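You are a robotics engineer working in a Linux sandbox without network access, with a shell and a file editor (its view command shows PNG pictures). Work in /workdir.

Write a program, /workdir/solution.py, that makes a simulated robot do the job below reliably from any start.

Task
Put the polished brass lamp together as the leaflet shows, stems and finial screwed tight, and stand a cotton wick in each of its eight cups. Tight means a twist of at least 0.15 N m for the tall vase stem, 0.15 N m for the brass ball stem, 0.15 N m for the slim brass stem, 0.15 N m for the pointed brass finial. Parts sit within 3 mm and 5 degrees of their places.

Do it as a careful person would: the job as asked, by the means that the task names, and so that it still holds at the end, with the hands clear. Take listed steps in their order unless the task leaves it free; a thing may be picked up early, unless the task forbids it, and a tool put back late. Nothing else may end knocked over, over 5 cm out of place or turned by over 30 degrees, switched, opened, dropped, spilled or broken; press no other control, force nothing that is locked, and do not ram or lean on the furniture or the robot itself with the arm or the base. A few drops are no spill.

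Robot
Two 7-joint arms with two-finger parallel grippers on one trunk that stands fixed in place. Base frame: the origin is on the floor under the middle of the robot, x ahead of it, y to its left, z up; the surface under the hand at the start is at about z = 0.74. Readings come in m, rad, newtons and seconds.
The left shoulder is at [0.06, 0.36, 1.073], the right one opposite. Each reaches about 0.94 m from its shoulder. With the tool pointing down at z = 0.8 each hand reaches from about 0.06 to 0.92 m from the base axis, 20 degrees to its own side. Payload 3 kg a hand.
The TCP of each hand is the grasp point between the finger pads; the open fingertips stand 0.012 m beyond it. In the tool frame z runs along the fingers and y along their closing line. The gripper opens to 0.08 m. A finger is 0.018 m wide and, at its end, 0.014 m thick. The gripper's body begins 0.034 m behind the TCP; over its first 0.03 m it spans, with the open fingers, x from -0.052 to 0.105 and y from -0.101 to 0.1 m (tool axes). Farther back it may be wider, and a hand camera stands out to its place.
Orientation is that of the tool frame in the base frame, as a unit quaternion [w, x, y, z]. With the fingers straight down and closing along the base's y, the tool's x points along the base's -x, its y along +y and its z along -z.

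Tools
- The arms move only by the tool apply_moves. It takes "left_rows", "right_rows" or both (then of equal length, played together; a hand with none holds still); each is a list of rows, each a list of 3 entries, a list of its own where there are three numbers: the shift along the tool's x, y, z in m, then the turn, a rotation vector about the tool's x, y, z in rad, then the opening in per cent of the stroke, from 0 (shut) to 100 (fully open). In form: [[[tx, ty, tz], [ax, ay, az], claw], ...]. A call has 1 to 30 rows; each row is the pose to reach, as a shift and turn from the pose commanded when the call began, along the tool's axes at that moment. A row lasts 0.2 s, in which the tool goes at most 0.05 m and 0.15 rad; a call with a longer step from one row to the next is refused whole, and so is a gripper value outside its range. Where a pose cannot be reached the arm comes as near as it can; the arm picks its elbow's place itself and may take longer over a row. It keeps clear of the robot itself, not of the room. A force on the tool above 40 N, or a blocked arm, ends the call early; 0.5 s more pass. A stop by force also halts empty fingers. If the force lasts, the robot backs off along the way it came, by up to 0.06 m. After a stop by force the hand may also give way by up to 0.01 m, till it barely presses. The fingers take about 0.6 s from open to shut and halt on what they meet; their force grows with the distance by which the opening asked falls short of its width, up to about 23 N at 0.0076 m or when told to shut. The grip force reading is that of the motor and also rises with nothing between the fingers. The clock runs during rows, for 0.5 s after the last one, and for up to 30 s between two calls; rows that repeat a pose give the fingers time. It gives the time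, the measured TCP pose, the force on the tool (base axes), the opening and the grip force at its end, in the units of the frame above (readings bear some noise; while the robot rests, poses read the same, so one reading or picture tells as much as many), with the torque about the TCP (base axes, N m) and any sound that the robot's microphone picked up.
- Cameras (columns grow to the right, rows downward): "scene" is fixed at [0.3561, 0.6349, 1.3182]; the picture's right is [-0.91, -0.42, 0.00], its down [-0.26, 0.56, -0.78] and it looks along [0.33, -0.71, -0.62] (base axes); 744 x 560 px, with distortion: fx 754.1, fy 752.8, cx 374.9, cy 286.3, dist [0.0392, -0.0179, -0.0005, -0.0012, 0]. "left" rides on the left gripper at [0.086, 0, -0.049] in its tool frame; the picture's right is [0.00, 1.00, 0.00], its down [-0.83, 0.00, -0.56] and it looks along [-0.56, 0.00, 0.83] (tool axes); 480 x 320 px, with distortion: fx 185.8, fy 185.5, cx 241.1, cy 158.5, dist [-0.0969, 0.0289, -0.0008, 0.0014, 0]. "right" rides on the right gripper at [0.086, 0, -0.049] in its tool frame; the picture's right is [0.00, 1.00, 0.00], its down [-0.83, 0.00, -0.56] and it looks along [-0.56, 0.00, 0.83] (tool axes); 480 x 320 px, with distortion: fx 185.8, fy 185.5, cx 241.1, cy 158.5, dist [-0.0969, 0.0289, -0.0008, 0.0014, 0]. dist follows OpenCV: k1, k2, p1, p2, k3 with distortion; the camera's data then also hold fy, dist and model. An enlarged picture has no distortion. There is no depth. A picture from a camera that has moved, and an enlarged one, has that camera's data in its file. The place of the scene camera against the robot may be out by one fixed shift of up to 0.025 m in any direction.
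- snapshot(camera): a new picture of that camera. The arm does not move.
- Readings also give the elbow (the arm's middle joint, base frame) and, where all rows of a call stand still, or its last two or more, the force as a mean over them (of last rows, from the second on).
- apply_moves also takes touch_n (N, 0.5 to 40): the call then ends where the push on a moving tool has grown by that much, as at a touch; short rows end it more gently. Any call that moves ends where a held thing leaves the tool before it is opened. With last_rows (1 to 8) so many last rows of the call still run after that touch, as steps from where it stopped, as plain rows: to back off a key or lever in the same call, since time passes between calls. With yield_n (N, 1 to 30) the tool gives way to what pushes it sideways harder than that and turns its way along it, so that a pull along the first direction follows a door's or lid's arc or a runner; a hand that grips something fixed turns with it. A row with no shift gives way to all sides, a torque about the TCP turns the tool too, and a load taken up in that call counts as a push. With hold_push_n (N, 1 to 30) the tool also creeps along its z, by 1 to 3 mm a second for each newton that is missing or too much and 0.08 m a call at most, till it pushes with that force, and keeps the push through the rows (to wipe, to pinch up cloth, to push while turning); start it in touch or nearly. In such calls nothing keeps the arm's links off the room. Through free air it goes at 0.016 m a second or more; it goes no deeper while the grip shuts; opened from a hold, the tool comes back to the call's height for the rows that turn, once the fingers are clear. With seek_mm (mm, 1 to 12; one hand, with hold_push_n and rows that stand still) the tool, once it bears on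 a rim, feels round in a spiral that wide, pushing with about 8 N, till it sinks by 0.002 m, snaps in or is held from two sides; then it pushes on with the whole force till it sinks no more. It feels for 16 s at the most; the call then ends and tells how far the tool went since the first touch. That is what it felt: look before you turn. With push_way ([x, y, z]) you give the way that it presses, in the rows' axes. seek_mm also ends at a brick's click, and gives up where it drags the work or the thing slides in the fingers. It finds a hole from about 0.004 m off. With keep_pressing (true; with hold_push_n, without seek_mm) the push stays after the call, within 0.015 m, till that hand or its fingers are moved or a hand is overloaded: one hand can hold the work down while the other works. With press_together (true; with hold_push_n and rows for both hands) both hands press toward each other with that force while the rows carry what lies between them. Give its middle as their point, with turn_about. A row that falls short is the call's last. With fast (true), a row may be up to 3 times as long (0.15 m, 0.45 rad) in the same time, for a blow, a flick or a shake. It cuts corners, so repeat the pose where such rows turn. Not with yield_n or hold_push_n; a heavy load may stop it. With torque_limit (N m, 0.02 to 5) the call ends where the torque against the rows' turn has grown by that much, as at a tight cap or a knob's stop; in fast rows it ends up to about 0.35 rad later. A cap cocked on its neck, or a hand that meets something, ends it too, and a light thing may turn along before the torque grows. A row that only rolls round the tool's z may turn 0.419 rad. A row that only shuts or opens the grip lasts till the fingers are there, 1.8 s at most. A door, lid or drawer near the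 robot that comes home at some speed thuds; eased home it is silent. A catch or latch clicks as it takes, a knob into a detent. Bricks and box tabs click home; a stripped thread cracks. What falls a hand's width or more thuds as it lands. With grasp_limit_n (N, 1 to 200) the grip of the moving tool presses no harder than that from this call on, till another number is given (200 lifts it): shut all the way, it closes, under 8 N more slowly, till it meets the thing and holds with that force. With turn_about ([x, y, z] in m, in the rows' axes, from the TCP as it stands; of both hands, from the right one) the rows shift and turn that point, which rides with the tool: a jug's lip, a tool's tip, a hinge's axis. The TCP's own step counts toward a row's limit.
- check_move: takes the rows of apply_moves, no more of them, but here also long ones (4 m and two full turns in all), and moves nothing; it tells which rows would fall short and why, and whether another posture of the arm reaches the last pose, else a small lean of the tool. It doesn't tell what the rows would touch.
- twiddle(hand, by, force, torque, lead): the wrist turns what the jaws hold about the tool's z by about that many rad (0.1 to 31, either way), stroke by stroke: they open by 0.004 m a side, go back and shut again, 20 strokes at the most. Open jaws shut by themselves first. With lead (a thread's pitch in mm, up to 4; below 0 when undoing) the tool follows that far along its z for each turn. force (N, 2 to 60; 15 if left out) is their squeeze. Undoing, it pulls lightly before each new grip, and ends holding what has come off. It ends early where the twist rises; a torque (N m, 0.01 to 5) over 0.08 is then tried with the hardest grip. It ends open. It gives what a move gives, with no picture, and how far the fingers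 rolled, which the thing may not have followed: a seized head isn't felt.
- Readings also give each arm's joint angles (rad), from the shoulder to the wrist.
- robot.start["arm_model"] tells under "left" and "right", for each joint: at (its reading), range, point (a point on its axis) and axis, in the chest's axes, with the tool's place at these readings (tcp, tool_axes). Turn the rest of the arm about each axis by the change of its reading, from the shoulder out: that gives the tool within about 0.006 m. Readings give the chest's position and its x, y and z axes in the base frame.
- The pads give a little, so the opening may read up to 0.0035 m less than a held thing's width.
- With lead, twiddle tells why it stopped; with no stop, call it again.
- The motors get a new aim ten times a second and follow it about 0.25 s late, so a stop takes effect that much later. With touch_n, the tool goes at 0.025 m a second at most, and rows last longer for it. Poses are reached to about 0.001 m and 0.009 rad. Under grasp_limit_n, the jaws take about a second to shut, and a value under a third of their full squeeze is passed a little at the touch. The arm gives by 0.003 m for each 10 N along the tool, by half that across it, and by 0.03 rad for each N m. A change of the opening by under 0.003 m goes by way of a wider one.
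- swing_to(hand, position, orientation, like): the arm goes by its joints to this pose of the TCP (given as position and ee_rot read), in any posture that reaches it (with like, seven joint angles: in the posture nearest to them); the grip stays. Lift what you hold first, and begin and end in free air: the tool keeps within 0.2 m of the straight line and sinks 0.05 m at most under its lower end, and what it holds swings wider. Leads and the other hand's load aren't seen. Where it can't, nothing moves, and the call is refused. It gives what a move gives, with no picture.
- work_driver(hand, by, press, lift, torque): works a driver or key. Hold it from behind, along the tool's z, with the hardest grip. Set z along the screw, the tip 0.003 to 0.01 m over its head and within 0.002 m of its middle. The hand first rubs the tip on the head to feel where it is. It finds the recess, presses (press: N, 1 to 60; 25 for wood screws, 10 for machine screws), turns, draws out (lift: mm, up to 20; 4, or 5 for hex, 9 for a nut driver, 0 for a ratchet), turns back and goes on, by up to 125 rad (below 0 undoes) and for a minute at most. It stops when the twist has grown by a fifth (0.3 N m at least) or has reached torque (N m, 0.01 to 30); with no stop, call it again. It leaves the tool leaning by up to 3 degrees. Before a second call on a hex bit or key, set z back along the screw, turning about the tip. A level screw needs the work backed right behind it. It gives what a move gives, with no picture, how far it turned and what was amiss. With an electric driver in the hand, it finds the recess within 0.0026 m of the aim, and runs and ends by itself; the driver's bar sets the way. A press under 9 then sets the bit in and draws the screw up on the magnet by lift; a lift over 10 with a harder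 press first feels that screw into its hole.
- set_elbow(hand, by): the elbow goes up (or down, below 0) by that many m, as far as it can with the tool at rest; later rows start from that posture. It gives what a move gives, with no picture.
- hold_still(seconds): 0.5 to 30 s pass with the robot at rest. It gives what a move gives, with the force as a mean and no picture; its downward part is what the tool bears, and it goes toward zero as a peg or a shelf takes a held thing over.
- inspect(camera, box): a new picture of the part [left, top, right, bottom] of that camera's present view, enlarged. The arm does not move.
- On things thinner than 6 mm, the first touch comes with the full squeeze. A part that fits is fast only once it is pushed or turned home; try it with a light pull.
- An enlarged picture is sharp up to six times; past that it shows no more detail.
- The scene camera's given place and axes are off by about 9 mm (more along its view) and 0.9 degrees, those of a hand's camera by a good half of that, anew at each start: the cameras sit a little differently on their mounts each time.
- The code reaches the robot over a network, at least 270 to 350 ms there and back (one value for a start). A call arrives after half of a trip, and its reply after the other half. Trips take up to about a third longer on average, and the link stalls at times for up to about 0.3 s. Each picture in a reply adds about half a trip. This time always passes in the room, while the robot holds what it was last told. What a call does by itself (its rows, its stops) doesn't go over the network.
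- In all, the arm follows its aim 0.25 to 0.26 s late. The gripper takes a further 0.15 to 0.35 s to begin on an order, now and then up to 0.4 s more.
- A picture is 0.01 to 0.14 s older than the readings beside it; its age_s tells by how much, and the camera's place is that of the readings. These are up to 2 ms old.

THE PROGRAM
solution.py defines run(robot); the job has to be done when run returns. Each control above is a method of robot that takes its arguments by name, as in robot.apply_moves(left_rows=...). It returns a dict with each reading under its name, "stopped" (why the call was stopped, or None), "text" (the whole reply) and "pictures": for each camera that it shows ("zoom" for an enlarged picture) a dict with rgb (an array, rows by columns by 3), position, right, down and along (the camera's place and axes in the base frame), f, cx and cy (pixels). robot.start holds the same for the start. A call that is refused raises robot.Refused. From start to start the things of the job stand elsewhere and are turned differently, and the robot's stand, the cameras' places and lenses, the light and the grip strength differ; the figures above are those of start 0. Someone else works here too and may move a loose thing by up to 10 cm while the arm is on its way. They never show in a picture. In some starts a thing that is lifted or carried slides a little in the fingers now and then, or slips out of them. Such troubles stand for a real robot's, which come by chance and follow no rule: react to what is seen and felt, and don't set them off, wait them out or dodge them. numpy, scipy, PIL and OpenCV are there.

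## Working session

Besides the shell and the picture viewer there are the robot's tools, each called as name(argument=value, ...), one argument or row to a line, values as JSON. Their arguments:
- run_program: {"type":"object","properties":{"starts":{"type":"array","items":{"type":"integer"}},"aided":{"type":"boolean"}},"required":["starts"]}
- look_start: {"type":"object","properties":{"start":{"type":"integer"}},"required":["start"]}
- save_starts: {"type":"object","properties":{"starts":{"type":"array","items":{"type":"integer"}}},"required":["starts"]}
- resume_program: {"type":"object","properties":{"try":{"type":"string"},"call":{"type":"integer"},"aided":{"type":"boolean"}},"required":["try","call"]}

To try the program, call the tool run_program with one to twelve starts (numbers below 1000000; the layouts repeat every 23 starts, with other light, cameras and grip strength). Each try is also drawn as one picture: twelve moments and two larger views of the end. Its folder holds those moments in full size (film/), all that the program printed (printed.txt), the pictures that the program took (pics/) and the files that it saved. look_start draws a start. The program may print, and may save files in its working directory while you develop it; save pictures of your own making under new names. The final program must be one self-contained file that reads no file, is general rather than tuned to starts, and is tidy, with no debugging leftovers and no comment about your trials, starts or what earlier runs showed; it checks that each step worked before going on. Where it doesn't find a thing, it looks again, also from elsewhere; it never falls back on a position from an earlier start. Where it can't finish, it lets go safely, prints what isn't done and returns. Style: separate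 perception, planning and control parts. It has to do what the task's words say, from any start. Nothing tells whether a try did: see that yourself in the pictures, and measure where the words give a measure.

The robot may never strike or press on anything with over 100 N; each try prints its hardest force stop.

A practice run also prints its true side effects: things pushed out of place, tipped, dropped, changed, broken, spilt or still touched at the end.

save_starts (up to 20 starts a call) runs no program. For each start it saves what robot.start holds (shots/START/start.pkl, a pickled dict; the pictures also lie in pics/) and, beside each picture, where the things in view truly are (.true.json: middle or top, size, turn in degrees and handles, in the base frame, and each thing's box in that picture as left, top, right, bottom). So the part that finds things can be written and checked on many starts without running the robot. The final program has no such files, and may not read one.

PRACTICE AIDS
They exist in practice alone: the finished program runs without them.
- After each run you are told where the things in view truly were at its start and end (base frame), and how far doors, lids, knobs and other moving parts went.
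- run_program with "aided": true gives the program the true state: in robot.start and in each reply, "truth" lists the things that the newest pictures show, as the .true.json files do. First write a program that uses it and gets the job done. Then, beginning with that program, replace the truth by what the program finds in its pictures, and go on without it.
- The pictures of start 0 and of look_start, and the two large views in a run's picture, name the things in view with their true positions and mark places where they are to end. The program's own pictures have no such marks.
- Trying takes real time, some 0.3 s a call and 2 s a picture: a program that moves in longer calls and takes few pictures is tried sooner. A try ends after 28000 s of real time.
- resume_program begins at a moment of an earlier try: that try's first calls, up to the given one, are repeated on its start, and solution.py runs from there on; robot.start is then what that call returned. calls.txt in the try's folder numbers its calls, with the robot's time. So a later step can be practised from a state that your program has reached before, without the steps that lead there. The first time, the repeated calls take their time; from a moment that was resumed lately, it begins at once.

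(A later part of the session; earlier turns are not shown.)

run_program(
  starts=[0,3,5,6,8,9,10,11],
  aided=true,
)

```text
start 0: the program ran to its end; ended at 279 s after 136 calls; force stops 0; side effects: none; picture: runs/015_start0/film.png
truly, at the start (base frame, m): brass lamp foot middle [0.703, -0.046, 0.778], turned 88.0 degrees; brass bell collar middle [0.826, -0.012, 0.75], turned -114.0 degrees; flat brass ring middle [0.486, -0.163, 0.747], turned 147.0 degrees; five-cup oil dish middle [0.764, 0.134, 0.754], turned -99.0 degrees; three-cup oil dish middle [0.543, 0.207, 0.754], turned -91.0 degrees; cotton wick middle [0.504, -0.076, 0.757], turned -7.0 degrees; cotton wick middle [0.573, 0.017, 0.757], turned -133.0 degrees; cotton wick middle [0.826, -0.106, 0.757], turned 127.0 degrees; cotton wick middle [0.609, -0.21, 0.757], turned -118.0 degrees; cotton wick middle [0.775, -0.411, 0.757], turned 78.0 degrees; cotton wick middle [0.648, -0.169, 0.757], turned -34.0 degrees; cotton wick middle [0.512, -0.423, 0.757], turned 128.0 degrees; cotton wick middle [0.688, -0.219, 0.757], turned -98.0 degrees; tall vase stem middle [0.598, 0.082, 0.785], turned 120.0 degrees; brass ball stem middle [0.444, -0.051, 0.779], turned -139.0 degrees; slim brass stem middle [0.544, 0.308, 0.79], turned 11.0 degrees
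truly, at the end (base frame, m): brass lamp foot middle [0.703, -0.046, 0.778], turned 88.0 degrees; brass bell collar middle [0.659, -0.279, 0.75], turned -54.0 degrees; flat brass ring middle [0.486, -0.163, 0.747], turned 147.0 degrees; five-cup oil dish middle [0.764, 0.134, 0.754], turned -99.0 degrees; three-cup oil dish middle [0.543, 0.207, 0.754], turned -91.0 degrees; cotton wick middle [0.504, -0.076, 0.757], turned -7.0 degrees; cotton wick middle [0.826, -0.106, 0.757], turned 127.0 degrees; cotton wick middle [0.609, -0.21, 0.757], turned -118.0 degrees; cotton wick middle [0.775, -0.411, 0.757], turned 78.0 degrees; cotton wick middle [0.648, -0.169, 0.757], turned -34.0 degrees; cotton wick middle [0.688, -0.219, 0.757], turned -98.0 degrees; tall vase stem middle [0.598, 0.082, 0.785], turned 120.0 degrees; slim brass stem middle [0.544, 0.308, 0.79], turned 11.0 degrees; steel wick tray middle [0.774, -0.252, 0.744], turned -90.0 degrees; steamer tube middle [0.704, -0.462, 0.817], turned 90.0 degrees; leaflet middle [0.923, -0.572, 0.873], turned -90.0 degrees
CRASH ^^^^^^^^^^^^^^^^^^^^^^^^^^^^^^^^^^^^^^^^^^^^^^^^^^
  File "solution.py", line 1205, in route
    raise NoWay(f"the {arm.side} arm finds no free way")
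<run_path>.NoWay: the right arm finds no free way

start 3: the program ran to its end; ended at 423 s after 203 calls; force stops 0; side effects: none; picture: runs/015_start3/film.png
truly, at the start (base frame, m): brass lamp foot middle [0.73, 0.081, 0.778], turned 101.0 degrees; brass bell collar middle [0.617, -0.052, 0.75], turned -26.0 degrees; flat brass ring middle [0.716, -0.123, 0.747], turned -81.0 degrees; five-cup oil dish middle [0.836, 0.258, 0.754], turned -87.0 degrees; three-cup oil dish middle [0.483, 0.222, 0.754], turned 161.0 degrees; cotton wick middle [0.856, 0.095, 0.757], turned -71.0 degrees; cotton wick middle [0.505, 0.107, 0.757], turned 173.0 degrees; cotton wick middle [0.766, -0.302, 0.757], turned -54.0 degrees; cotton wick middle [0.78, -0.119, 0.761], turned 3.0 degrees; cotton wick middle [0.673, 0.192, 0.757], turned 117.0 degrees; cotton wick middle [0.861, -0.013, 0.757], turned -32.0 degrees; cotton wick middle [0.539, 0.034, 0.757], turned -89.0 degrees; cotton wick middle [0.796, -0.153, 0.761], turned 101.0 degrees; tall vase stem middle [0.528, -0.189, 0.785], turned 173.0 degrees; brass ball stem middle [0.665, -0.209, 0.779], turned -74.0 degrees; slim brass stem middle [0.823, 0.384, 0.79], turned -17.0 degrees
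truly, at the end (base frame, m): brass lamp foot middle [0.73, 0.081, 0.778], turned 101.0 degrees; brass bell collar middle [0.617, -0.052, 0.75], turned -26.0 degrees; flat brass ring middle [0.716, -0.123, 0.747], turned -81.0 degrees; five-cup oil dish middle [0.705, 0.308, 0.754], turned -64.0 degrees; three-cup oil dish middle [0.483, 0.222, 0.754], turned 161.0 degrees; cotton wick middle [0.856, 0.095, 0.757], turned -71.0 degrees; cotton wick middle [0.505, 0.107, 0.757], turned 173.0 degrees; cotton wick middle [0.766, -0.302, 0.757], turned -54.0 degrees; cotton wick middle [0.721, -0.24, 0.757], turned -18.0 degrees; cotton wick middle [0.673, 0.192, 0.757], turned 117.0 degrees; cotton wick middle [0.638, 0.151, 0.757], turned -93.0 degrees; cotton wick middle [0.539, 0.034, 0.757], turned -89.0 degrees; cotton wick middle [0.796, -0.153, 0.761], turned 101.0 degrees; tall vase stem middle [0.528, -0.189, 0.785], turned 173.0 degrees; brass ball stem middle [0.665, -0.209, 0.779], turned -74.0 degrees; slim brass stem middle [0.823, 0.384, 0.79], turned -17.0 degrees
CRASH 
                 ~~~~~~~~~~^^^^^^^^^^^^^^^
  File "solution.py", line 1768, in sight
    raise Lost(f"the {thing.part.name} is not where it was")
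<run_path>.Lost: the cotton wick is not where it was

start 5: the program ran to its end; ended at 334 s after 158 calls; force stops 0; side effects: none; picture: runs/015_start5/film.png
truly, at the start (base frame, m): brass lamp foot middle [0.594, 0.021, 0.778], turned 158.0 degrees; brass bell collar middle [0.728, 0.064, 0.75], turned 1.0 degrees; flat brass ring middle [0.411, -0.026, 0.747], turned 27.0 degrees; five-cup oil dish middle [0.649, 0.288, 0.754], turned -93.0 degrees; three-cup oil dish middle [0.434, 0.2, 0.754], turned -79.0 degrees; cotton wick middle [0.424, -0.106, 0.757], turned 179.0 degrees; cotton wick middle [0.614, -0.154, 0.757], turned 118.0 degrees; cotton wick middle [0.741, -0.328, 0.761], turned 157.0 degrees; cotton wick middle [0.817, -0.292, 0.757], turned 117.0 degrees; cotton wick middle [0.566, -0.243, 0.757], turned 150.0 degrees; cotton wick middle [0.667, -0.102, 0.757], turned -86.0 degrees; cotton wick middle [0.5, -0.18, 0.757], turned 123.0 degrees; cotton wick middle [0.55, -0.097, 0.757], turned -101.0 degrees; tall vase stem middle [0.756, -0.025, 0.785], turned -26.0 degrees; brass ball stem middle [0.376, -0.159, 0.779], turned 166.0 degrees; slim brass stem middle [0.808, 0.28, 0.79], turned -15.0 degrees
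truly, at the end (base frame, m): brass lamp foot middle [0.592, 0.05, 0.778], turned 159.0 degrees; brass bell collar middle [0.723, 0.06, 0.75], turned 7.0 degrees; flat brass ring middle [0.411, -0.026, 0.747], turned 27.0 degrees; five-cup oil dish middle [0.649, 0.288, 0.754], turned -93.0 degrees; three-cup oil dish middle [0.434, 0.2, 0.754], turned -79.0 degrees; cotton wick middle [0.424, -0.106, 0.757], turned 179.0 degrees; cotton wick middle [0.614, -0.154, 0.757], turned 118.0 degrees; cotton wick middle [0.741, -0.328, 0.761], turned 157.0 degrees; cotton wick middle [0.619, -0.29, 0.757], turned -152.0 degrees; cotton wick middle [0.566, -0.243, 0.757], turned 150.0 degrees; cotton wick middle [0.667, -0.102, 0.757], turned -86.0 degrees; cotton wick middle [0.5, -0.18, 0.757], turned 123.0 degrees; cotton wick middle [0.55, -0.097, 0.757], turned -101.0 degrees; tall vase stem middle [0.756, -0.025, 0.785], turned -26.0 degrees; brass ball stem middle [0.376, -0.159, 0.779], turned 166.0 degrees; slim brass stem middle [0.808, 0.28, 0.79], turned -15.0 degrees
CRASH ^^^^^^^
  File "solution.py", line 1534, in move
    raise Stopped(stopped)
<run_path>.Stopped: stopped in row 10 (left hand): the held thing left the tool; the commanded pose is now the measured one

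start 6: the program ran to its end; ended at 522 s after 198 calls; force stops 0; side effects: none; picture: runs/015_start6/film.png
truly, at the start (base frame, m): brass lamp foot middle [0.617, -0.027, 0.778], turned 87.0 degrees; brass bell collar middle [0.492, 0.091, 0.75], turned -23.0 degrees; flat brass ring middle [0.478, -0.183, 0.747], turned 13.0 degrees; five-cup oil dish middle [0.697, 0.253, 0.754], turned 7.0 degrees; three-cup oil dish middle [0.382, 0.289, 0.754], turned -27.0 degrees; cotton wick middle [0.724, 0.116, 0.757], turned 179.0 degrees; cotton wick middle [0.613, 0.133, 0.757], turned -116.0 degrees; cotton wick middle [0.592, -0.383, 0.757], turned 119.0 degrees; cotton wick middle [0.742, -0.089, 0.757], turned -120.0 degrees; cotton wick middle [0.507, -0.111, 0.757], turned -40.0 degrees; cotton wick middle [0.762, 0.01, 0.757], turned -168.0 degrees; cotton wick middle [0.689, -0.19, 0.761], turned -171.0 degrees; cotton wick middle [0.42, -0.265, 0.757], turned -86.0 degrees; tall vase stem middle [0.431, -0.096, 0.785], turned -151.0 degrees; brass ball stem middle [0.596, -0.145, 0.779], turned -76.0 degrees; slim brass stem middle [0.563, 0.117, 0.79], turned -18.0 degrees
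truly, at the end (base frame, m): brass lamp foot middle [0.616, -0.027, 0.778], turned 84.0 degrees; brass bell collar middle [0.617, -0.027, 0.795], turned 64.0 degrees; flat brass ring middle [0.573, -0.202, 0.747], turned 15.0 degrees; five-cup oil dish middle [0.697, 0.253, 0.754], turned 7.0 degrees; three-cup oil dish middle [0.382, 0.289, 0.754], turned -27.0 degrees; cotton wick middle [0.724, 0.116, 0.757], turned 179.0 degrees; cotton wick middle [0.613, 0.133, 0.757], turned -116.0 degrees; cotton wick middle [0.592, -0.383, 0.757], turned 119.0 degrees; cotton wick middle [0.621, -0.249, 0.757], turned -163.0 degrees; cotton wick middle [0.507, -0.111, 0.757], turned -40.0 degrees; cotton wick middle [0.589, 0.19, 0.757], turned 81.0 degrees; cotton wick middle [0.689, -0.19, 0.761], turned -171.0 degrees; cotton wick middle [0.42, -0.265, 0.757], turned -86.0 degrees; brass ball stem middle [0.596, -0.145, 0.779], turned -76.0 degrees; slim brass stem middle [0.563, 0.117, 0.79], turned -18.0 degrees; pointed brass finial middle [0.519, 0.22, 0.772], turned 178.0 degrees
CRASH ))
                 ~~~~~~~~~~^^^^^^^^^^^^^^^
  File "solution.py", line 1768, in sight
    raise Lost(f"the {thing.part.name} is not where it was")
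<run_path>.Lost: the flat ring is not where it was

start 8: the program ran to its end; ended at 1148 s after 433 calls; force stops 0; side effects: none; picture: runs/015_start8/film.png
truly, at the start (base frame, m): brass lamp foot middle [0.645, -0.042, 0.778], turned 92.0 degrees; brass bell collar middle [0.519, 0.152, 0.75], turned 132.0 degrees; flat brass ring middle [0.463, -0.138, 0.747], turned -160.0 degrees; five-cup oil dish middle [0.763, 0.298, 0.754], turned 93.0 degrees; three-cup oil dish middle [0.551, 0.352, 0.754], turned -35.0 degrees; cotton wick middle [0.749, 0.016, 0.757], turned 7.0 degrees; cotton wick middle [0.799, -0.239, 0.757], turned -97.0 degrees; cotton wick middle [0.518, -0.06, 0.757], turned 15.0 degrees; cotton wick middle [0.597, -0.223, 0.757], turned -5.0 degrees; cotton wick middle [0.626, -0.303, 0.757], turned -33.0 degrees; cotton wick middle [0.789, -0.016, 0.757], turned 39.0 degrees; cotton wick middle [0.691, -0.407, 0.757], turned 82.0 degrees; cotton wick middle [0.622, -0.187, 0.757], turned -175.0 degrees; tall vase stem middle [0.393, -0.039, 0.785], turned 147.0 degrees; brass ball stem middle [0.518, -0.343, 0.779], turned 77.0 degrees; slim brass stem middle [0.388, 0.179, 0.79], turned -75.0 degrees
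truly, at the end (base frame, m): brass lamp foot middle [0.65, 0.001, 0.778], turned 89.0 degrees; brass bell collar middle [0.651, 0.0, 0.795], turned -132.0 degrees; flat brass ring middle [0.651, 0.001, 0.877], turned -167.0 degrees; five-cup oil dish middle [0.656, -0.001, 0.938], turned 77.0 degrees; three-cup oil dish middle [0.551, 0.352, 0.754], turned -35.0 degrees; cotton wick middle [0.608, 0.047, 0.956], turned 16.0 degrees; cotton wick middle [0.799, -0.239, 0.757], turned -97.0 degrees; cotton wick middle [0.711, -0.011, 0.956], turned -13.0 degrees; cotton wick middle [0.597, -0.223, 0.757], turned -5.0 degrees; cotton wick middle [0.626, -0.303, 0.757], turned -33.0 degrees; cotton wick middle [0.723, -0.211, 0.761], turned -112.0 degrees; cotton wick middle [0.62, -0.362, 0.757], turned 102.0 degrees; cotton wick middle [0.679, 0.054, 0.956], turned -166.0 degrees; tall vase stem middle [0.65, 0.001, 0.85], turned 153.0 degrees; brass ball stem middle [0.65, 0.001, 0.923], turned 131.0 degrees; slim brass stem middle [0.388, 0.179, 0.79], turned -75.0 degrees
CRASH 
                 ~~~~~~~~~~^^^^^^^^^^^^^^^
  File "solution.py", line 1768, in sight
    raise Lost(f"the {thing.part.name} is not where it was")
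<run_path>.Lost: the cotton wick is not where it was

start 9: the program ran to its end; ended at 1408 s after 448 calls; force stops 0; side effects: none; picture: runs/015_start9/film.png
truly, at the start (base frame, m): brass lamp foot middle [0.715, -0.044, 0.778], turned 66.0 degrees; brass bell collar middle [0.532, 0.144, 0.75], turned 94.0 degrees; flat brass ring middle [0.568, -0.159, 0.747], turned 42.0 degrees; five-cup oil dish middle [0.714, 0.195, 0.754], turned -90.0 degrees; three-cup oil dish middle [0.446, 0.299, 0.754], turned -134.0 degrees; cotton wick middle [0.423, -0.174, 0.757], turned -44.0 degrees; cotton wick middle [0.706, -0.399, 0.757], turned 136.0 degrees; cotton wick middle [0.463, -0.234, 0.757], turned 84.0 degrees; cotton wick middle [0.626, -0.333, 0.757], turned 0.0 degrees; cotton wick middle [0.61, 0.096, 0.757], turned -97.0 degrees; cotton wick middle [0.543, -0.042, 0.757], turned 91.0 degrees; cotton wick middle [0.506, -0.333, 0.757], turned -23.0 degrees; cotton wick middle [0.572, 0.023, 0.757], turned -25.0 degrees; tall vase stem middle [0.454, 0.032, 0.785], turned 136.0 degrees; brass ball stem middle [0.479, -0.11, 0.779], turned 89.0 degrees; slim brass stem middle [0.863, 0.292, 0.79], turned 171.0 degrees
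truly, at the end (base frame, m): brass lamp foot middle [0.622, -0.051, 0.778], turned 63.0 degrees; brass bell collar middle [0.623, -0.051, 0.795], turned 61.0 degrees; flat brass ring middle [0.622, -0.051, 0.877], turned 49.0 degrees; five-cup oil dish middle [0.619, -0.056, 0.938], turned -30.0 degrees; three-cup oil dish middle [0.446, 0.299, 0.754], turned -134.0 degrees; cotton wick middle [0.592, -0.102, 0.956], turned 2.0 degrees; cotton wick middle [0.579, -0.361, 0.757], turned 146.0 degrees; cotton wick middle [0.678, -0.024, 0.956], turned 91.0 degrees; cotton wick middle [0.626, -0.333, 0.757], turned 0.0 degrees; cotton wick middle [0.616, 0.009, 0.956], turned -70.0 degrees; cotton wick middle [0.663, -0.094, 0.956], turned 146.0 degrees; cotton wick middle [0.506, -0.333, 0.757], turned -23.0 degrees; cotton wick middle [0.563, -0.038, 0.956], turned -29.0 degrees; tall vase stem middle [0.622, -0.051, 0.85], turned 122.0 degrees; brass ball stem middle [0.622, -0.051, 0.923], turned 72.0 degrees; slim brass stem middle [0.622, -0.051, 1.002], turned 153.0 degrees
CRASH t
    self.screw(thing)
    ~~~~~~~~~~^^^^^^^
  File "solution.py", line 1936, in screw
    raise Trouble(f"the {part.name} does not come tight")
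<run_path>.Trouble: the slim stem does not come tight

start 10: the program ran to its end; ended at 299 s after 151 calls; force stops 0; side effects: none; picture: runs/015_start10/film.png
truly, at the start (base frame, m): brass lamp foot middle [0.678, -0.078, 0.778], turned 89.0 degrees; brass bell collar middle [0.434, -0.035, 0.75], turned -9.0 degrees; flat brass ring middle [0.472, -0.384, 0.747], turned -114.0 degrees; five-cup oil dish middle [0.677, 0.14, 0.754], turned 115.0 degrees; three-cup oil dish middle [0.444, 0.094, 0.754], turned -106.0 degrees; cotton wick middle [0.526, -0.223, 0.757], turned -66.0 degrees; cotton wick middle [0.552, 0.026, 0.757], turned -3.0 degrees; cotton wick middle [0.602, -0.277, 0.757], turned -24.0 degrees; cotton wick middle [0.756, -0.381, 0.761], turned 81.0 degrees; cotton wick middle [0.626, -0.228, 0.757], turned 173.0 degrees; cotton wick middle [0.518, -0.104, 0.757], turned -132.0 degrees; cotton wick middle [0.787, -0.171, 0.757], turned 98.0 degrees; cotton wick middle [0.782, -0.023, 0.757], turned 35.0 degrees; tall vase stem middle [0.551, -0.281, 0.785], turned 165.0 degrees; brass ball stem middle [0.618, -0.403, 0.779], turned 165.0 degrees; slim brass stem middle [0.618, 0.287, 0.79], turned 170.0 degrees
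truly, at the end (base frame, m): brass lamp foot middle [0.678, -0.078, 0.778], turned 89.0 degrees; brass bell collar middle [0.434, -0.035, 0.75], turned -9.0 degrees; flat brass ring middle [0.472, -0.384, 0.747], turned -114.0 degrees; five-cup oil dish middle [0.677, 0.14, 0.754], turned 115.0 degrees; cotton wick middle [0.526, -0.223, 0.757], turned -66.0 degrees; cotton wick middle [0.552, 0.026, 0.757], turned -3.0 degrees; cotton wick middle [0.602, -0.277, 0.757], turned -24.0 degrees; cotton wick middle [0.757, -0.376, 0.761], turned 82.0 degrees; cotton wick middle [0.626, -0.228, 0.757], turned 173.0 degrees; cotton wick middle [0.518, -0.104, 0.757], turned -132.0 degrees; cotton wick middle [0.731, -0.3, 0.761], turned 148.0 degrees; cotton wick middle [0.731, -0.245, 0.761], turned 75.0 degrees; tall vase stem middle [0.551, -0.281, 0.785], turned 165.0 degrees; brass ball stem middle [0.618, -0.403, 0.779], turned 165.0 degrees; slim brass stem middle [0.618, 0.287, 0.79], turned 170.0 degrees; pointed brass finial middle [0.575, -0.18, 0.772], turned 90.0 degrees
CRASH hing, 6 * MM)
    ~~~~~~~~~~^^^^^^^^^^^^^^^
  File "solution.py", line 1768, in sight
    raise Lost(f"the {thing.part.name} is not where it was")
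<run_path>.Lost: the cotton wick is not where it was

start 11: the program ran to its end; ended at 1754 s after 603 calls; force stops 0; side effects: none; picture: runs/015_start11/film.png
truly, at the start (base frame, m): brass lamp foot middle [0.709, 0.105, 0.778], turned -19.0 degrees; brass bell collar middle [0.535, 0.065, 0.75], turned 7.0 degrees; flat brass ring middle [0.412, -0.179, 0.747], turned 142.0 degrees; five-cup oil dish middle [0.821, 0.311, 0.754], turned 76.0 degrees; three-cup oil dish middle [0.401, 0.217, 0.754], turned -68.0 degrees; cotton wick middle [0.629, -0.106, 0.757], turned 63.0 degrees; cotton wick middle [0.525, -0.06, 0.757], turned 91.0 degrees; cotton wick middle [0.691, -0.403, 0.757], turned 127.0 degrees; cotton wick middle [0.629, -0.246, 0.757], turned -134.0 degrees; cotton wick middle [0.72, -0.249, 0.761], turned -59.0 degrees; cotton wick middle [0.666, -0.02, 0.757], turned -121.0 degrees; cotton wick middle [0.843, -0.319, 0.757], turned -30.0 degrees; cotton wick middle [0.719, -0.296, 0.761], turned 167.0 degrees; tall vase stem middle [0.416, -0.1, 0.785], turned -101.0 degrees; brass ball stem middle [0.472, -0.347, 0.779], turned -97.0 degrees; slim brass stem middle [0.538, 0.2, 0.79], turned -165.0 degrees
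truly, at the end (base frame, m): brass lamp foot middle [0.611, 0.06, 0.778], turned -32.0 degrees; brass bell collar middle [0.611, 0.059, 0.795], turned 14.0 degrees; flat brass ring middle [0.611, 0.06, 0.877], turned 150.0 degrees; five-cup oil dish middle [0.616, 0.057, 0.938], turned 54.0 degrees; three-cup oil dish middle [0.6, 0.058, 1.028], turned -81.0 degrees; cotton wick middle [0.594, 0.118, 0.956], turned 27.0 degrees; cotton wick middle [0.661, 0.096, 0.956], turned 96.0 degrees; cotton wick middle [0.566, 0.054, 1.046], turned -140.0 degrees; cotton wick middle [0.594, 0.002, 0.956], turned -140.0 degrees; cotton wick middle [0.662, 0.025, 0.956], turned 24.0 degrees; cotton wick middle [0.552, 0.06, 0.956], turned -178.0 degrees; cotton wick middle [0.843, -0.319, 0.757], turned -30.0 degrees; cotton wick middle [0.63, 0.102, 1.046], turned -144.0 degrees; tall vase stem middle [0.611, 0.06, 0.85], turned -94.0 degrees; brass ball stem middle [0.611, 0.06, 0.923], turned -60.0 degrees; slim brass stem middle [0.611, 0.06, 1.002], turned -155.0 degrees
CRASH  File "solution.py", line 2019, in add_wick
    note("WICK", thing, grasp.arm.side, grasp.pitch, grasp.cost)
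                        ^^^^^^^^^
AttributeError: 'NoneType' object has no attribute 'arm'
```

```bash
cd /workdir; ls runs/015_start11 | head -30; head -1 runs/015_start11/log.txt; sed -n '/checkpoint/,$p' runs/015_start11/log.txt | grep -v "inspect$" | cut -c1-210 | head -150
```

```text
calls.txt
ck157.z
ck173.z
ck189.z
ck207.z
ck225.z
ck247.z
ck276.z
ck307.z
ck332.z
ck357.z
ck377.z
ck394.z
ck411.z
ck428.z
ck448.z
ck476.z
ck501.z
ck562.z
ck581.z
ck603.z
film
film.png
log.txt
pics
printed.txt
rec.pkl
solution.py
can read workdir True /workdir/runs/015_start11
== checkpoint 157 cpu 115
> SHIFT cotton_wick[665.2 -21.6 744. ] 0 [ 650. -160.  740.]
#158 320s apply r n14 [0.6657, -0.0238, 0.8746] F [-1.2, 0.0, 0.3] w 0.0325 0.1  
> sight cotton_wick[665.2 -21.6 744. ] P[663.8 -21.4 744. ][0. 0. 0.] 0.9474
#160 323s apply r n7 [0.665, -0.022, 0.7984] F [0.3, 0.3, 0.2] w 0.0325 0.1  
> sight cotton_wick[663.8 -21.4 744. ] P[663.4 -21.7 744. ][0. 0. 0.] 0.8349
> both cotton_wick[663.4 -21.7 744. ] P[665.3 -20.4 740.6][0. 0. 0.] 0.9957
#162 326s apply r n10 [0.6645, -0.0203, 0.7591] F [0.1, -0.8, 0.0] w 0.0325 0.0 {'touch_n': 6} 
#163 329s apply r n1 [0.6645, -0.0202, 0.7593] F [0.3, -0.3, 0.5] w 0.0183 6.0 {'grasp_limit_n': 8} 
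> gripped cotton_wick[665.3 -20.4 740.6] P[665.  -20.3 740.6][0. 0. 0.] 0.9249
> held cotton_wick[665.  -20.3 740.6] P[-0.2 -0.2 18.3][ -0.2  -0.  -29.8] 0.9249
#165 332s apply r n7 [0.6657, -0.0201, 0.7682] F [0.1, 0.0, -0.4] w 0.0183 6.2  
#166 334s apply r n10 [0.6647, -0.0197, 0.8707] F [-0.7, 0.1, 0.6] w 0.0183 6.5  
#167 338s apply r n14 [0.6488, -0.1609, 0.868] F [0.3, 0.6, -0.6] w 0.0183 5.9  
> hold cotton_wick[ 649.5 -161.4  849.4] P[ 649.9 -161.7  849. ][ -0.   -1.  -69.8] 0.9909 0.9797 0.0006305 P[-0.7 -0.2 18.7][  0.2  -0.7 -29.8]
#169 342s apply r n10 [0.6499, -0.1585, 0.7671] F [0.3, -0.3, 0.2] w 0.0183 5.8  
#170 344s apply r n6 [0.6496, -0.1598, 0.759] F [0.6, -0.1, -0.9] w 0.0183 6.0 {'touch_n': 3} 
#171 345s apply r n1 [0.6496, -0.1599, 0.7589] F [0.0, -0.7, -0.1] w 0.0322 0.1  
#172 348s apply r n9 [0.6482, -0.1579, 0.8287] F [-1.0, 0.0, 0.8] w 0.0322 0.1  
> sight cotton_wick[ 649.7 -160.1  740. ] P[ 650.8 -161.1  740. ][  0.    0.  -69.8] 0.9465
== checkpoint 173 cpu 119
> SHIFT bell_collar[534.4  65.  740. ] 0 [ 500. -130.  740.]
#174 353s apply r n14 [0.5365, 0.064, 0.8649] F [0.7, 0.1, 0.2] w 0.0705 0.0  
> sight bell_collar[534.4  65.  740. ] P[534.7  64.9 740. ][0. 0. 0.] 0.945
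#176 356s apply r n7 [0.5356, 0.0646, 0.7897] F [0.3, 0.2, 0.3] w 0.0705 0.0  
> sight bell_collar[534.7  64.9 740. ] P[534.4  65.1 740. ][0. 0. 0.] 0.9883
> both bell_collar[534.4  65.1 740. ] P[534.5  65.1 740. ][ 0.  0. -0.] 0.965
#178 360s apply r n9 [0.5363, 0.0657, 0.7537] F [0.2, -0.4, 0.3] w 0.0705 0.0 {'touch_n': 6} 
#179 362s apply r n1 [0.5361, 0.0654, 0.7537] F [-0.1, 0.3, -0.1] w 0.055 38.9 {'grasp_limit_n': 200} 
> gripped bell_collar[534.4  65.1 740. ] P[534.9  64.6 740. ][ 0.  0. -0.] 1
> held bell_collar[534.9  64.6 740. ] P[ 1.8 -0.1 13.6][  0.1   0.1 -29.9] 1
#181 364s apply r n7 [0.5347, 0.0653, 0.7613] F [-0.9, -0.1, -2.6] w 0.055 39.3  
#182 367s apply r n10 [0.532, 0.0648, 0.8618] F [0.3, 0.5, -2.2] w 0.055 39.0  
#183 372s apply r n16 [0.5006, -0.1298, 0.864] F [0.0, 0.1, -2.4] w 0.055 39.2  
> hold bell_collar[ 501.5 -131.2  850.6] P[ 501.7 -131.5  850.8][-0.3  0.1 89.9] 0.988 0.9887 0.0004446 P[ 2.2 -0.2 13.3][ -0.2   0.4 -29.9]
#185 375s apply r n10 [0.4983, -0.1297, 0.7628] F [0.2, 0.1, -2.1] w 0.055 39.6  
#186 378s apply r n12 [0.4982, -0.1284, 0.7538] F [0.7, 0.9, -1.8] w 0.055 39.2 {'touch_n': 5} ['stopped in row 10 (right hand): the force on the tool changed by as much as was asked; the commanded pose now ']
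#187 379s apply r n1 [0.4991, -0.1287, 0.7539] F [-0.4, 0.6, 0.4] w 0.0705 0.1  
#188 382s apply r n9 [0.4995, -0.1286, 0.8235] F [-0.7, -1.1, -0.2] w 0.0705 0.1  
> sight bell_collar[ 499.2 -129.9  740. ] P[ 499.4 -130.1  740. ][ 0.  0. 90.] 0.98
== checkpoint 189 cpu 122
> SHIFT cotton_wick[ 691.1 -404.1  740. ] 0.4 [ 690. -400.  740.]
#190 399s apply r n16 [0.5958, -0.2648, 0.8933] F [0.3, 0.9, 0.6] w 0.0322 0.1  
#191 405s apply r n23 [0.6914, -0.4032, 0.872] F [0.0, 1.0, -0.1] w 0.0322 0.0  
#192 406s set_e r n0 [0.6914, -0.4033, 0.8722] F [0.3, -0.8, 0.6] w 0.0322 0.1 {'hand': 'right', 'by': 0.01580814011125109} 
> sight cotton_wick[ 691.1 -404.1  740. ] P[ 691.4 -402.5  740. ][ 0.  0. -0.] 0.9915
#194 409s apply r n7 [0.6927, -0.4026, 0.7974] F [0.3, 0.4, 0.8] w 0.0322 0.0  
> sight cotton_wick[ 691.4 -402.5  740. ] P[ 691.4 -402.4  740. ][ 0.  0. -0.] 0.9911
> both cotton_wick[ 691.4 -402.4  740. ] P[ 691.4 -402.4  740.1][ 0.  0. -0.] 0.9872
#196 413s apply r n9 [0.6899, -0.4034, 0.7625] F [-1.3, -0.6, -0.1] w 0.0322 0.0 {'touch_n': 6} 
#197 416s apply r n1 [0.6899, -0.4032, 0.7625] F [0.0, 0.1, 0.1] w 0.0181 8.7 {'grasp_limit_n': 8} 
> gripped cotton_wick[ 691.4 -402.4  740. ] P[ 690.4 -403.2  740. ][ 0.  0. -0.] 0.9502
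> held cotton_wick[ 690.4 -403.2  740. ] P[ 8.9 -0.1 20.9][16.1 19.2 78.6] 0.9502
#199 419s apply r n7 [0.69, -0.4025, 0.7691] F [-0.1, 0.1, 0.0] w 0.0181 9.3  
#200 422s apply r n10 [0.6921, -0.4019, 0.8707] F [-0.2, 0.3, 0.0] w 0.0181 9.2  
#201 424s apply r n5 [0.6917, -0.3998, 0.8734] F [0.4, -0.4, -0.2] w 0.0181 9.1  
> hold cotton_wick[ 692.1 -399.8  850.8] P[ 691.8 -398.7  851. ][3.1 0.8 0.3] 1 1 0.001136 P[ 9.9 -0.3 20.4][18.3 22.1 78.5]
#203 427s apply r n10 [0.6886, -0.4005, 0.7731] F [-0.4, 0.4, 0.2] w 0.0181 9.5  
#204 429s apply r n6 [0.6891, -0.4008, 0.7629] F [0.1, 0.8, 0.4] w 0.0181 9.2 {'touch_n': 3} 
#205 430s apply r n1 [0.6891, -0.4008, 0.763] F [-0.3, 0.3, -0.4] w 0.0328 0.0  
#206 433s apply r n9 [0.6892, -0.4006, 0.8337] F [0.6, 0.3, 0.3] w 0.0328 0.1  
> sight cotton_wick[ 688.9 -400.8  740. ] P[ 689.2 -400.8  740. ][ 0.  0. -0.] 0.9875
== checkpoint 207 cpu 135
#208 439s apply r n21 [0.382, -0.4398, 1.1013] F [0.6, 0.7, 1.1] w 0.0328 0.0  
#209 441s set_e r n0 [0.382, -0.4395, 1.1014] F [-0.3, 0.3, 0.0] w 0.0328 0.0 {'hand': 'right', 'by': 0.02422805066734579} 
> SHIFT lamp_foot[708.8 104.6 740. ] 0 [610.  60. 740.]
#210 445s apply l n17 [0.7074, 0.1033, 0.9127] F [0.3, 0.1, -0.1] w 0.0258 0.0  
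> sight lamp_foot[708.8 104.6 740. ] P[708.6 104.8 740. ][0. 0. 0.] 0.6652
#212 448s apply l n8 [0.7096, 0.1057, 0.8359] F [-0.5, -0.6, 0.9] w 0.0258 0.1  
> sight lamp_foot[708.6 104.8 740. ] P[708.8 104.8 740. ][0. 0. 0.] 0.8184
> both lamp_foot[708.8 104.8 740. ] P[708.7 104.8 739.7][0. 0. 0.] 0.7406
#214 452s apply l n9 [0.7099, 0.1043, 0.8009] F [0.1, 0.3, 0.4] w 0.0258 0.0 {'touch_n': 6} 
#215 454s apply l n1 [0.71, 0.1046, 0.8009] F [0.5, 0.9, 0.7] w 0.0115 38.4 {'grasp_limit_n': 200} 
> gripped lamp_foot[708.8 104.8 740. ] P[708.7 104.4 740. ][0. 0. 0.] 0.767
> held lamp_foot[708.7 104.4 740. ] P[ 1.  -0.8 61.2][ 0.  -0.  19.9] 0.767
#217 457s apply l n7 [0.7091, 0.1054, 0.8037] F [-0.2, 0.4, -15.5] w 0.0115 38.8  
#218 459s apply l n7 [0.7088, 0.1059, 0.8494] F [0.7, 1.3, -16.8] w 0.0115 38.6  
#219 462s apply l n9 [0.612, 0.0596, 0.8524] F [0.5, 0.2, -16.5] w 0.0115 39.4  
> hold lamp_foot[611.   59.6 791.3] P[611.1  59.5 791. ][-0.5 -1.  -9.9] 0.8679 0.7274 0.0003565 P[ 0.8 -0.8 61.5][-0.2 -0.9 19.9]
#221 465s apply l n7 [0.6109, 0.0599, 0.8121] F [0.5, 0.8, -16.6] w 0.0115 39.3  
#222 468s apply l n13 [0.6115, 0.0596, 0.8012] F [0.0, -0.3, -14.8] w 0.0115 39.3 {'touch_n': 5} ['stopped in row 11 (left hand): the force on the tool changed by as much as was asked; the commanded pose now l'
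#223 469s apply l n1 [0.612, 0.0595, 0.8017] F [0.4, 0.1, -0.3] w 0.0266 0.1  
#224 471s apply l n9 [0.612, 0.06, 0.8715] F [0.5, -0.2, 0.2] w 0.0266 0.2  
> sight lamp_foot[610.3  59.4 740. ] P[611.1  59.5 740. ][ 0.   0.  -9.9] 0.786
== checkpoint 225 cpu 137
> PART bell_collar[ 499.4 -130.1  740. ] right 0.4894
#226 477s apply l n17 [0.3794, 0.4414, 1.1026] F [0.6, 0.6, -0.7] w 0.0266 0.1  
#227 482s apply r n20 [0.5006, -0.1308, 0.8659] F [0.2, 0.5, -0.5] w 0.0699 0.0  
> sight bell_collar[ 499.4 -130.1  740. ] P[ 499.5 -130.5  740. ][ 0.  0. 90.] 0.9633
#229 485s apply r n8 [0.499, -0.1284, 0.7899] F [0.6, 0.0, 0.3] w 0.0699 0.0  
> sight bell_collar[ 499.5 -130.5  740. ] P[ 499.5 -130.2  740. ][ 0.  0. 90.] 0.9813
> both bell_collar[ 499.5 -130.2  740. ] P[ 499.6 -130.6  740.5][ 0.  0. 90.] 0.9696
#231 488s apply r n9 [0.5001, -0.1306, 0.7539] F [-0.3, -0.4, -0.1] w 0.0699 0.0 {'touch_n': 6} 
#232 490s apply r n1 [0.4999, -0.1307, 0.754] F [-0.2, 0.0, 0.3] w 0.0552 39.4 {'grasp_limit_n': 200} 
> gripped bell_collar[ 499.5 -130.2  740. ] P[ 499.5 -130.3  740. ][ 0.  0. 90.] 1
> held bell_collar[ 499.5 -130.3  740. ] P[-0.7 -0.2 14.3][ -0.1   0.  -30.1] 1
#234 493s apply r n7 [0.4995, -0.131, 0.7628] F [-0.1, 1.0, -1.0] w 0.0552 39.2  
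#235 496s apply r n10 [0.4992, -0.1314, 0.8635] F [0.2, 0.1, -2.6] w 0.0551 38.7  
#236 500s apply r n15 [0.6099, 0.059, 0.8692] F [0.0, -1.1, -1.8] w 0.055 39.1  
> hold bell_collar[610.4  59.9 854.5] P[610.1  59.6 854.8][0.4 0.1 9.9] 1 1 0.0005287 P[-0.3 -0.2 14. ][  0.    0.  -30.1]
> sight lamp_foot[611.1  59.5 740. ] P[611.2  59.3 740. ][ 0.   0.  -9.9] 0.7854
#239 503s apply r n5 [0.6116, 0.0586, 0.8555] F [0.2, 0.1, -2.0] w 0.0549 39.3  
#240 506s apply r n10 [0.6108, 0.0601, 0.8327] F [-0.3, 0.0, -2.5] w 0.0549 39.5  
> hover [0.35 1.21 0.  ]
#241 509s apply r n8 [0.6098, 0.0582, 0.8342] F [-0.7, 0.4, -0.8] w 0.0549 38.9  
> hover [-0.65 -0.69  0.  ]
#242 511s apply r n8 [0.6101, 0.0589, 0.831] F [0.0, 0.3, -3.0] w 0.0549 39.0  
> hover [-0.35  0.01 -0.  ]
#243 514s apply r n8 [0.6111, 0.0587, 0.8258] F [-0.9, -0.8, -1.9] w 0.0549 39.2 {'touch_n': 2.5} 
> peck False [ 0.65 -0.19 -4.46]
#244 518s apply r n15 [0.6109, 0.0584, 0.7993] F [-1.5, -0.1, 2.8] w 0.0549 39.2 {'touch_n': 8} 
> rest [  0.48  -0.48 -30.96] 3.973e-05
#245 519s apply r n1 [0.6109, 0.0583, 0.7994] F [-0.8, -0.5, 0.6] w 0.07 0.1  
#246 522s apply r n8 [0.6106, 0.0577, 0.8558] F [-0.4, 0.2, -0.5] w 0.07 0.1  
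> sight bell_collar[611.2  59.3 785. ] P[611.6  58.4 785. ][ 0.  0. 10.] 0.9835
== checkpoint 247 cpu 139
> PART tall_vase_stem[ 416. -100.  740.] left 0.368
#248 528s apply r n20 [0.3797, -0.4393, 1.1024] F [0.1, 0.1, 0.8] w 0.07 0.0  
#249 529s set_e r n0 [0.3802, -0.4383, 1.1029] F [0.7, 0.1, 0.3] w 0.07 0.0 {'hand': 'right', 'by': 0.03418306633289703} 
#250 534s apply l n19 [0.4177, -0.1011, 0.9107] F [0.7, -0.1, 0.2] w 0.0467 0.2  
> sight tall_vase_stem[ 416. -100.  740.] P[416.  -99.7 740. ][0. 0. 0.] 0.9216
#252 537s apply l n7 [0.4161, -0.0991, 0.8395] F [0.3, 0.8, -0.6] w 0.0467 0.0  
> sight tall_vase_stem[416.  -99.7 740. ] P[415.7 -99.4 740. ][0. 0. 0.] 0.7617
> both tall_vase_stem[415.7 -99.4 740. ] P[416.2 -99.9 739.3][0. 0. 0.] 0.848
#254 541s apply l n10 [0.4153, -0.1003, 0.8013] F [-0.2, 1.1, 0.1] w 0.0467 0.0 {'touch_n': 6} 
#255 543s apply l n1 [0.4156, -0.1002, 0.8015] F [-0.4, -0.8, -0.8] w 0.0308 39.4 {'grasp_limit_n': 200} 
> gripped tall_vase_stem[415.7 -99.4 740. ] P[415.8 -99.6 740. ][0. 0. 0.] 0.7033
> held tall_vase_stem[415.8 -99.6 740. ] P[ 0.2  0.1 61.8][-0.1 -0.  49.9] 0.7033
#257 546s apply l n7 [0.4148, -0.1003, 0.8082] F [0.3, -0.2, -3.7] w 0.0308 39.4  
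#258 548s apply l n10 [0.4153, -0.1001, 0.9109] F [-0.1, 0.1, -4.2] w 0.0308 38.7  
#259 552s apply l n15 [0.6103, 0.06, 0.9186] F [0.2, -0.3, -5.1] w 0.0308 38.9  
> hold tall_vase_stem[610.5  60.3 857.1] P[610.6  60.3 856.6][ 0.1  0.2 20. ] 0.6595 0.6561 0.000503 P[ 0.1  0.1 62.3][ 0.2  0.3 49.9]
> sight bell_collar[611.2  59.3 785. ] P[611.1  58.9 785. ][ 0.  0. 10.] 0.9618
> stud lamp_foot[611.1  58.9 740. ] P[611.1  59.5 740. ][ 0.   0.  -9.9] 0.8216
#262 556s apply l n6 [0.6113, 0.0601, 0.9021] F [0.0, -0.3, -3.2] w 0.0308 38.6  
#263 559s apply l n10 [0.6123, 0.0586, 0.8803] F [0.1, -0.8, -4.0] w 0.0308 39.2  
> hover [ 1.08 -0.7   0.  ]
#264 562s apply l n8 [0.6107, 0.0597, 0.8793] F [-0.7, -0.5, -4.6] w 0.0308 39.0  
> hover [-0.52  0.4  -0.  ]
#265 564s apply l n8 [0.6102, 0.06, 0.8759] F [0.5, 0.0, -1.5] w 0.0308 38.8 {'touch_n': 2.5} ['stopped in row 8 (left hand): the force on the tool changed by as much as was asked; the commanded pose now li']
> peck True [-0.9   0.67 -1.91]
#266 566s apply l n6 [0.6099, 0.0597, 0.8788] F [1.0, 0.2, -3.3] w 0.0308 39.1  
> hold tall_vase_stem[609.8  60.2 817.3] P[609.6  60.4 816.9][ 0.5  0.3 20. ] 0.6251 0.6212 0.0004352 P[ 0.4  0.2 62.2][ 0.5  0.5 49.9]
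#268 569s apply l n8 [0.6122, 0.0582, 0.8794] F [-0.1, 0.4, -3.5] w 0.0308 39.0  
> hover [ 0.78 -0.9  -0.  ]
#269 572s apply l n8 [0.6111, 0.0594, 0.8798] F [-0.1, 0.2, -3.4] w 0.0308 38.9  
> hover [-0.32  0.3  -0.  ]
#270 574s apply l n8 [0.611, 0.0598, 0.8738] F [-0.8, -0.1, -3.4] w 0.0308 38.9 {'touch_n': 2.5} 
> peck False [-0.22  0.5  -4.01]
#271 576s apply l n3 [0.6113, 0.06, 0.8718] F [-0.5, 1.6, 2.8] w 0.0308 39.1 {'touch_n': 8} 
```

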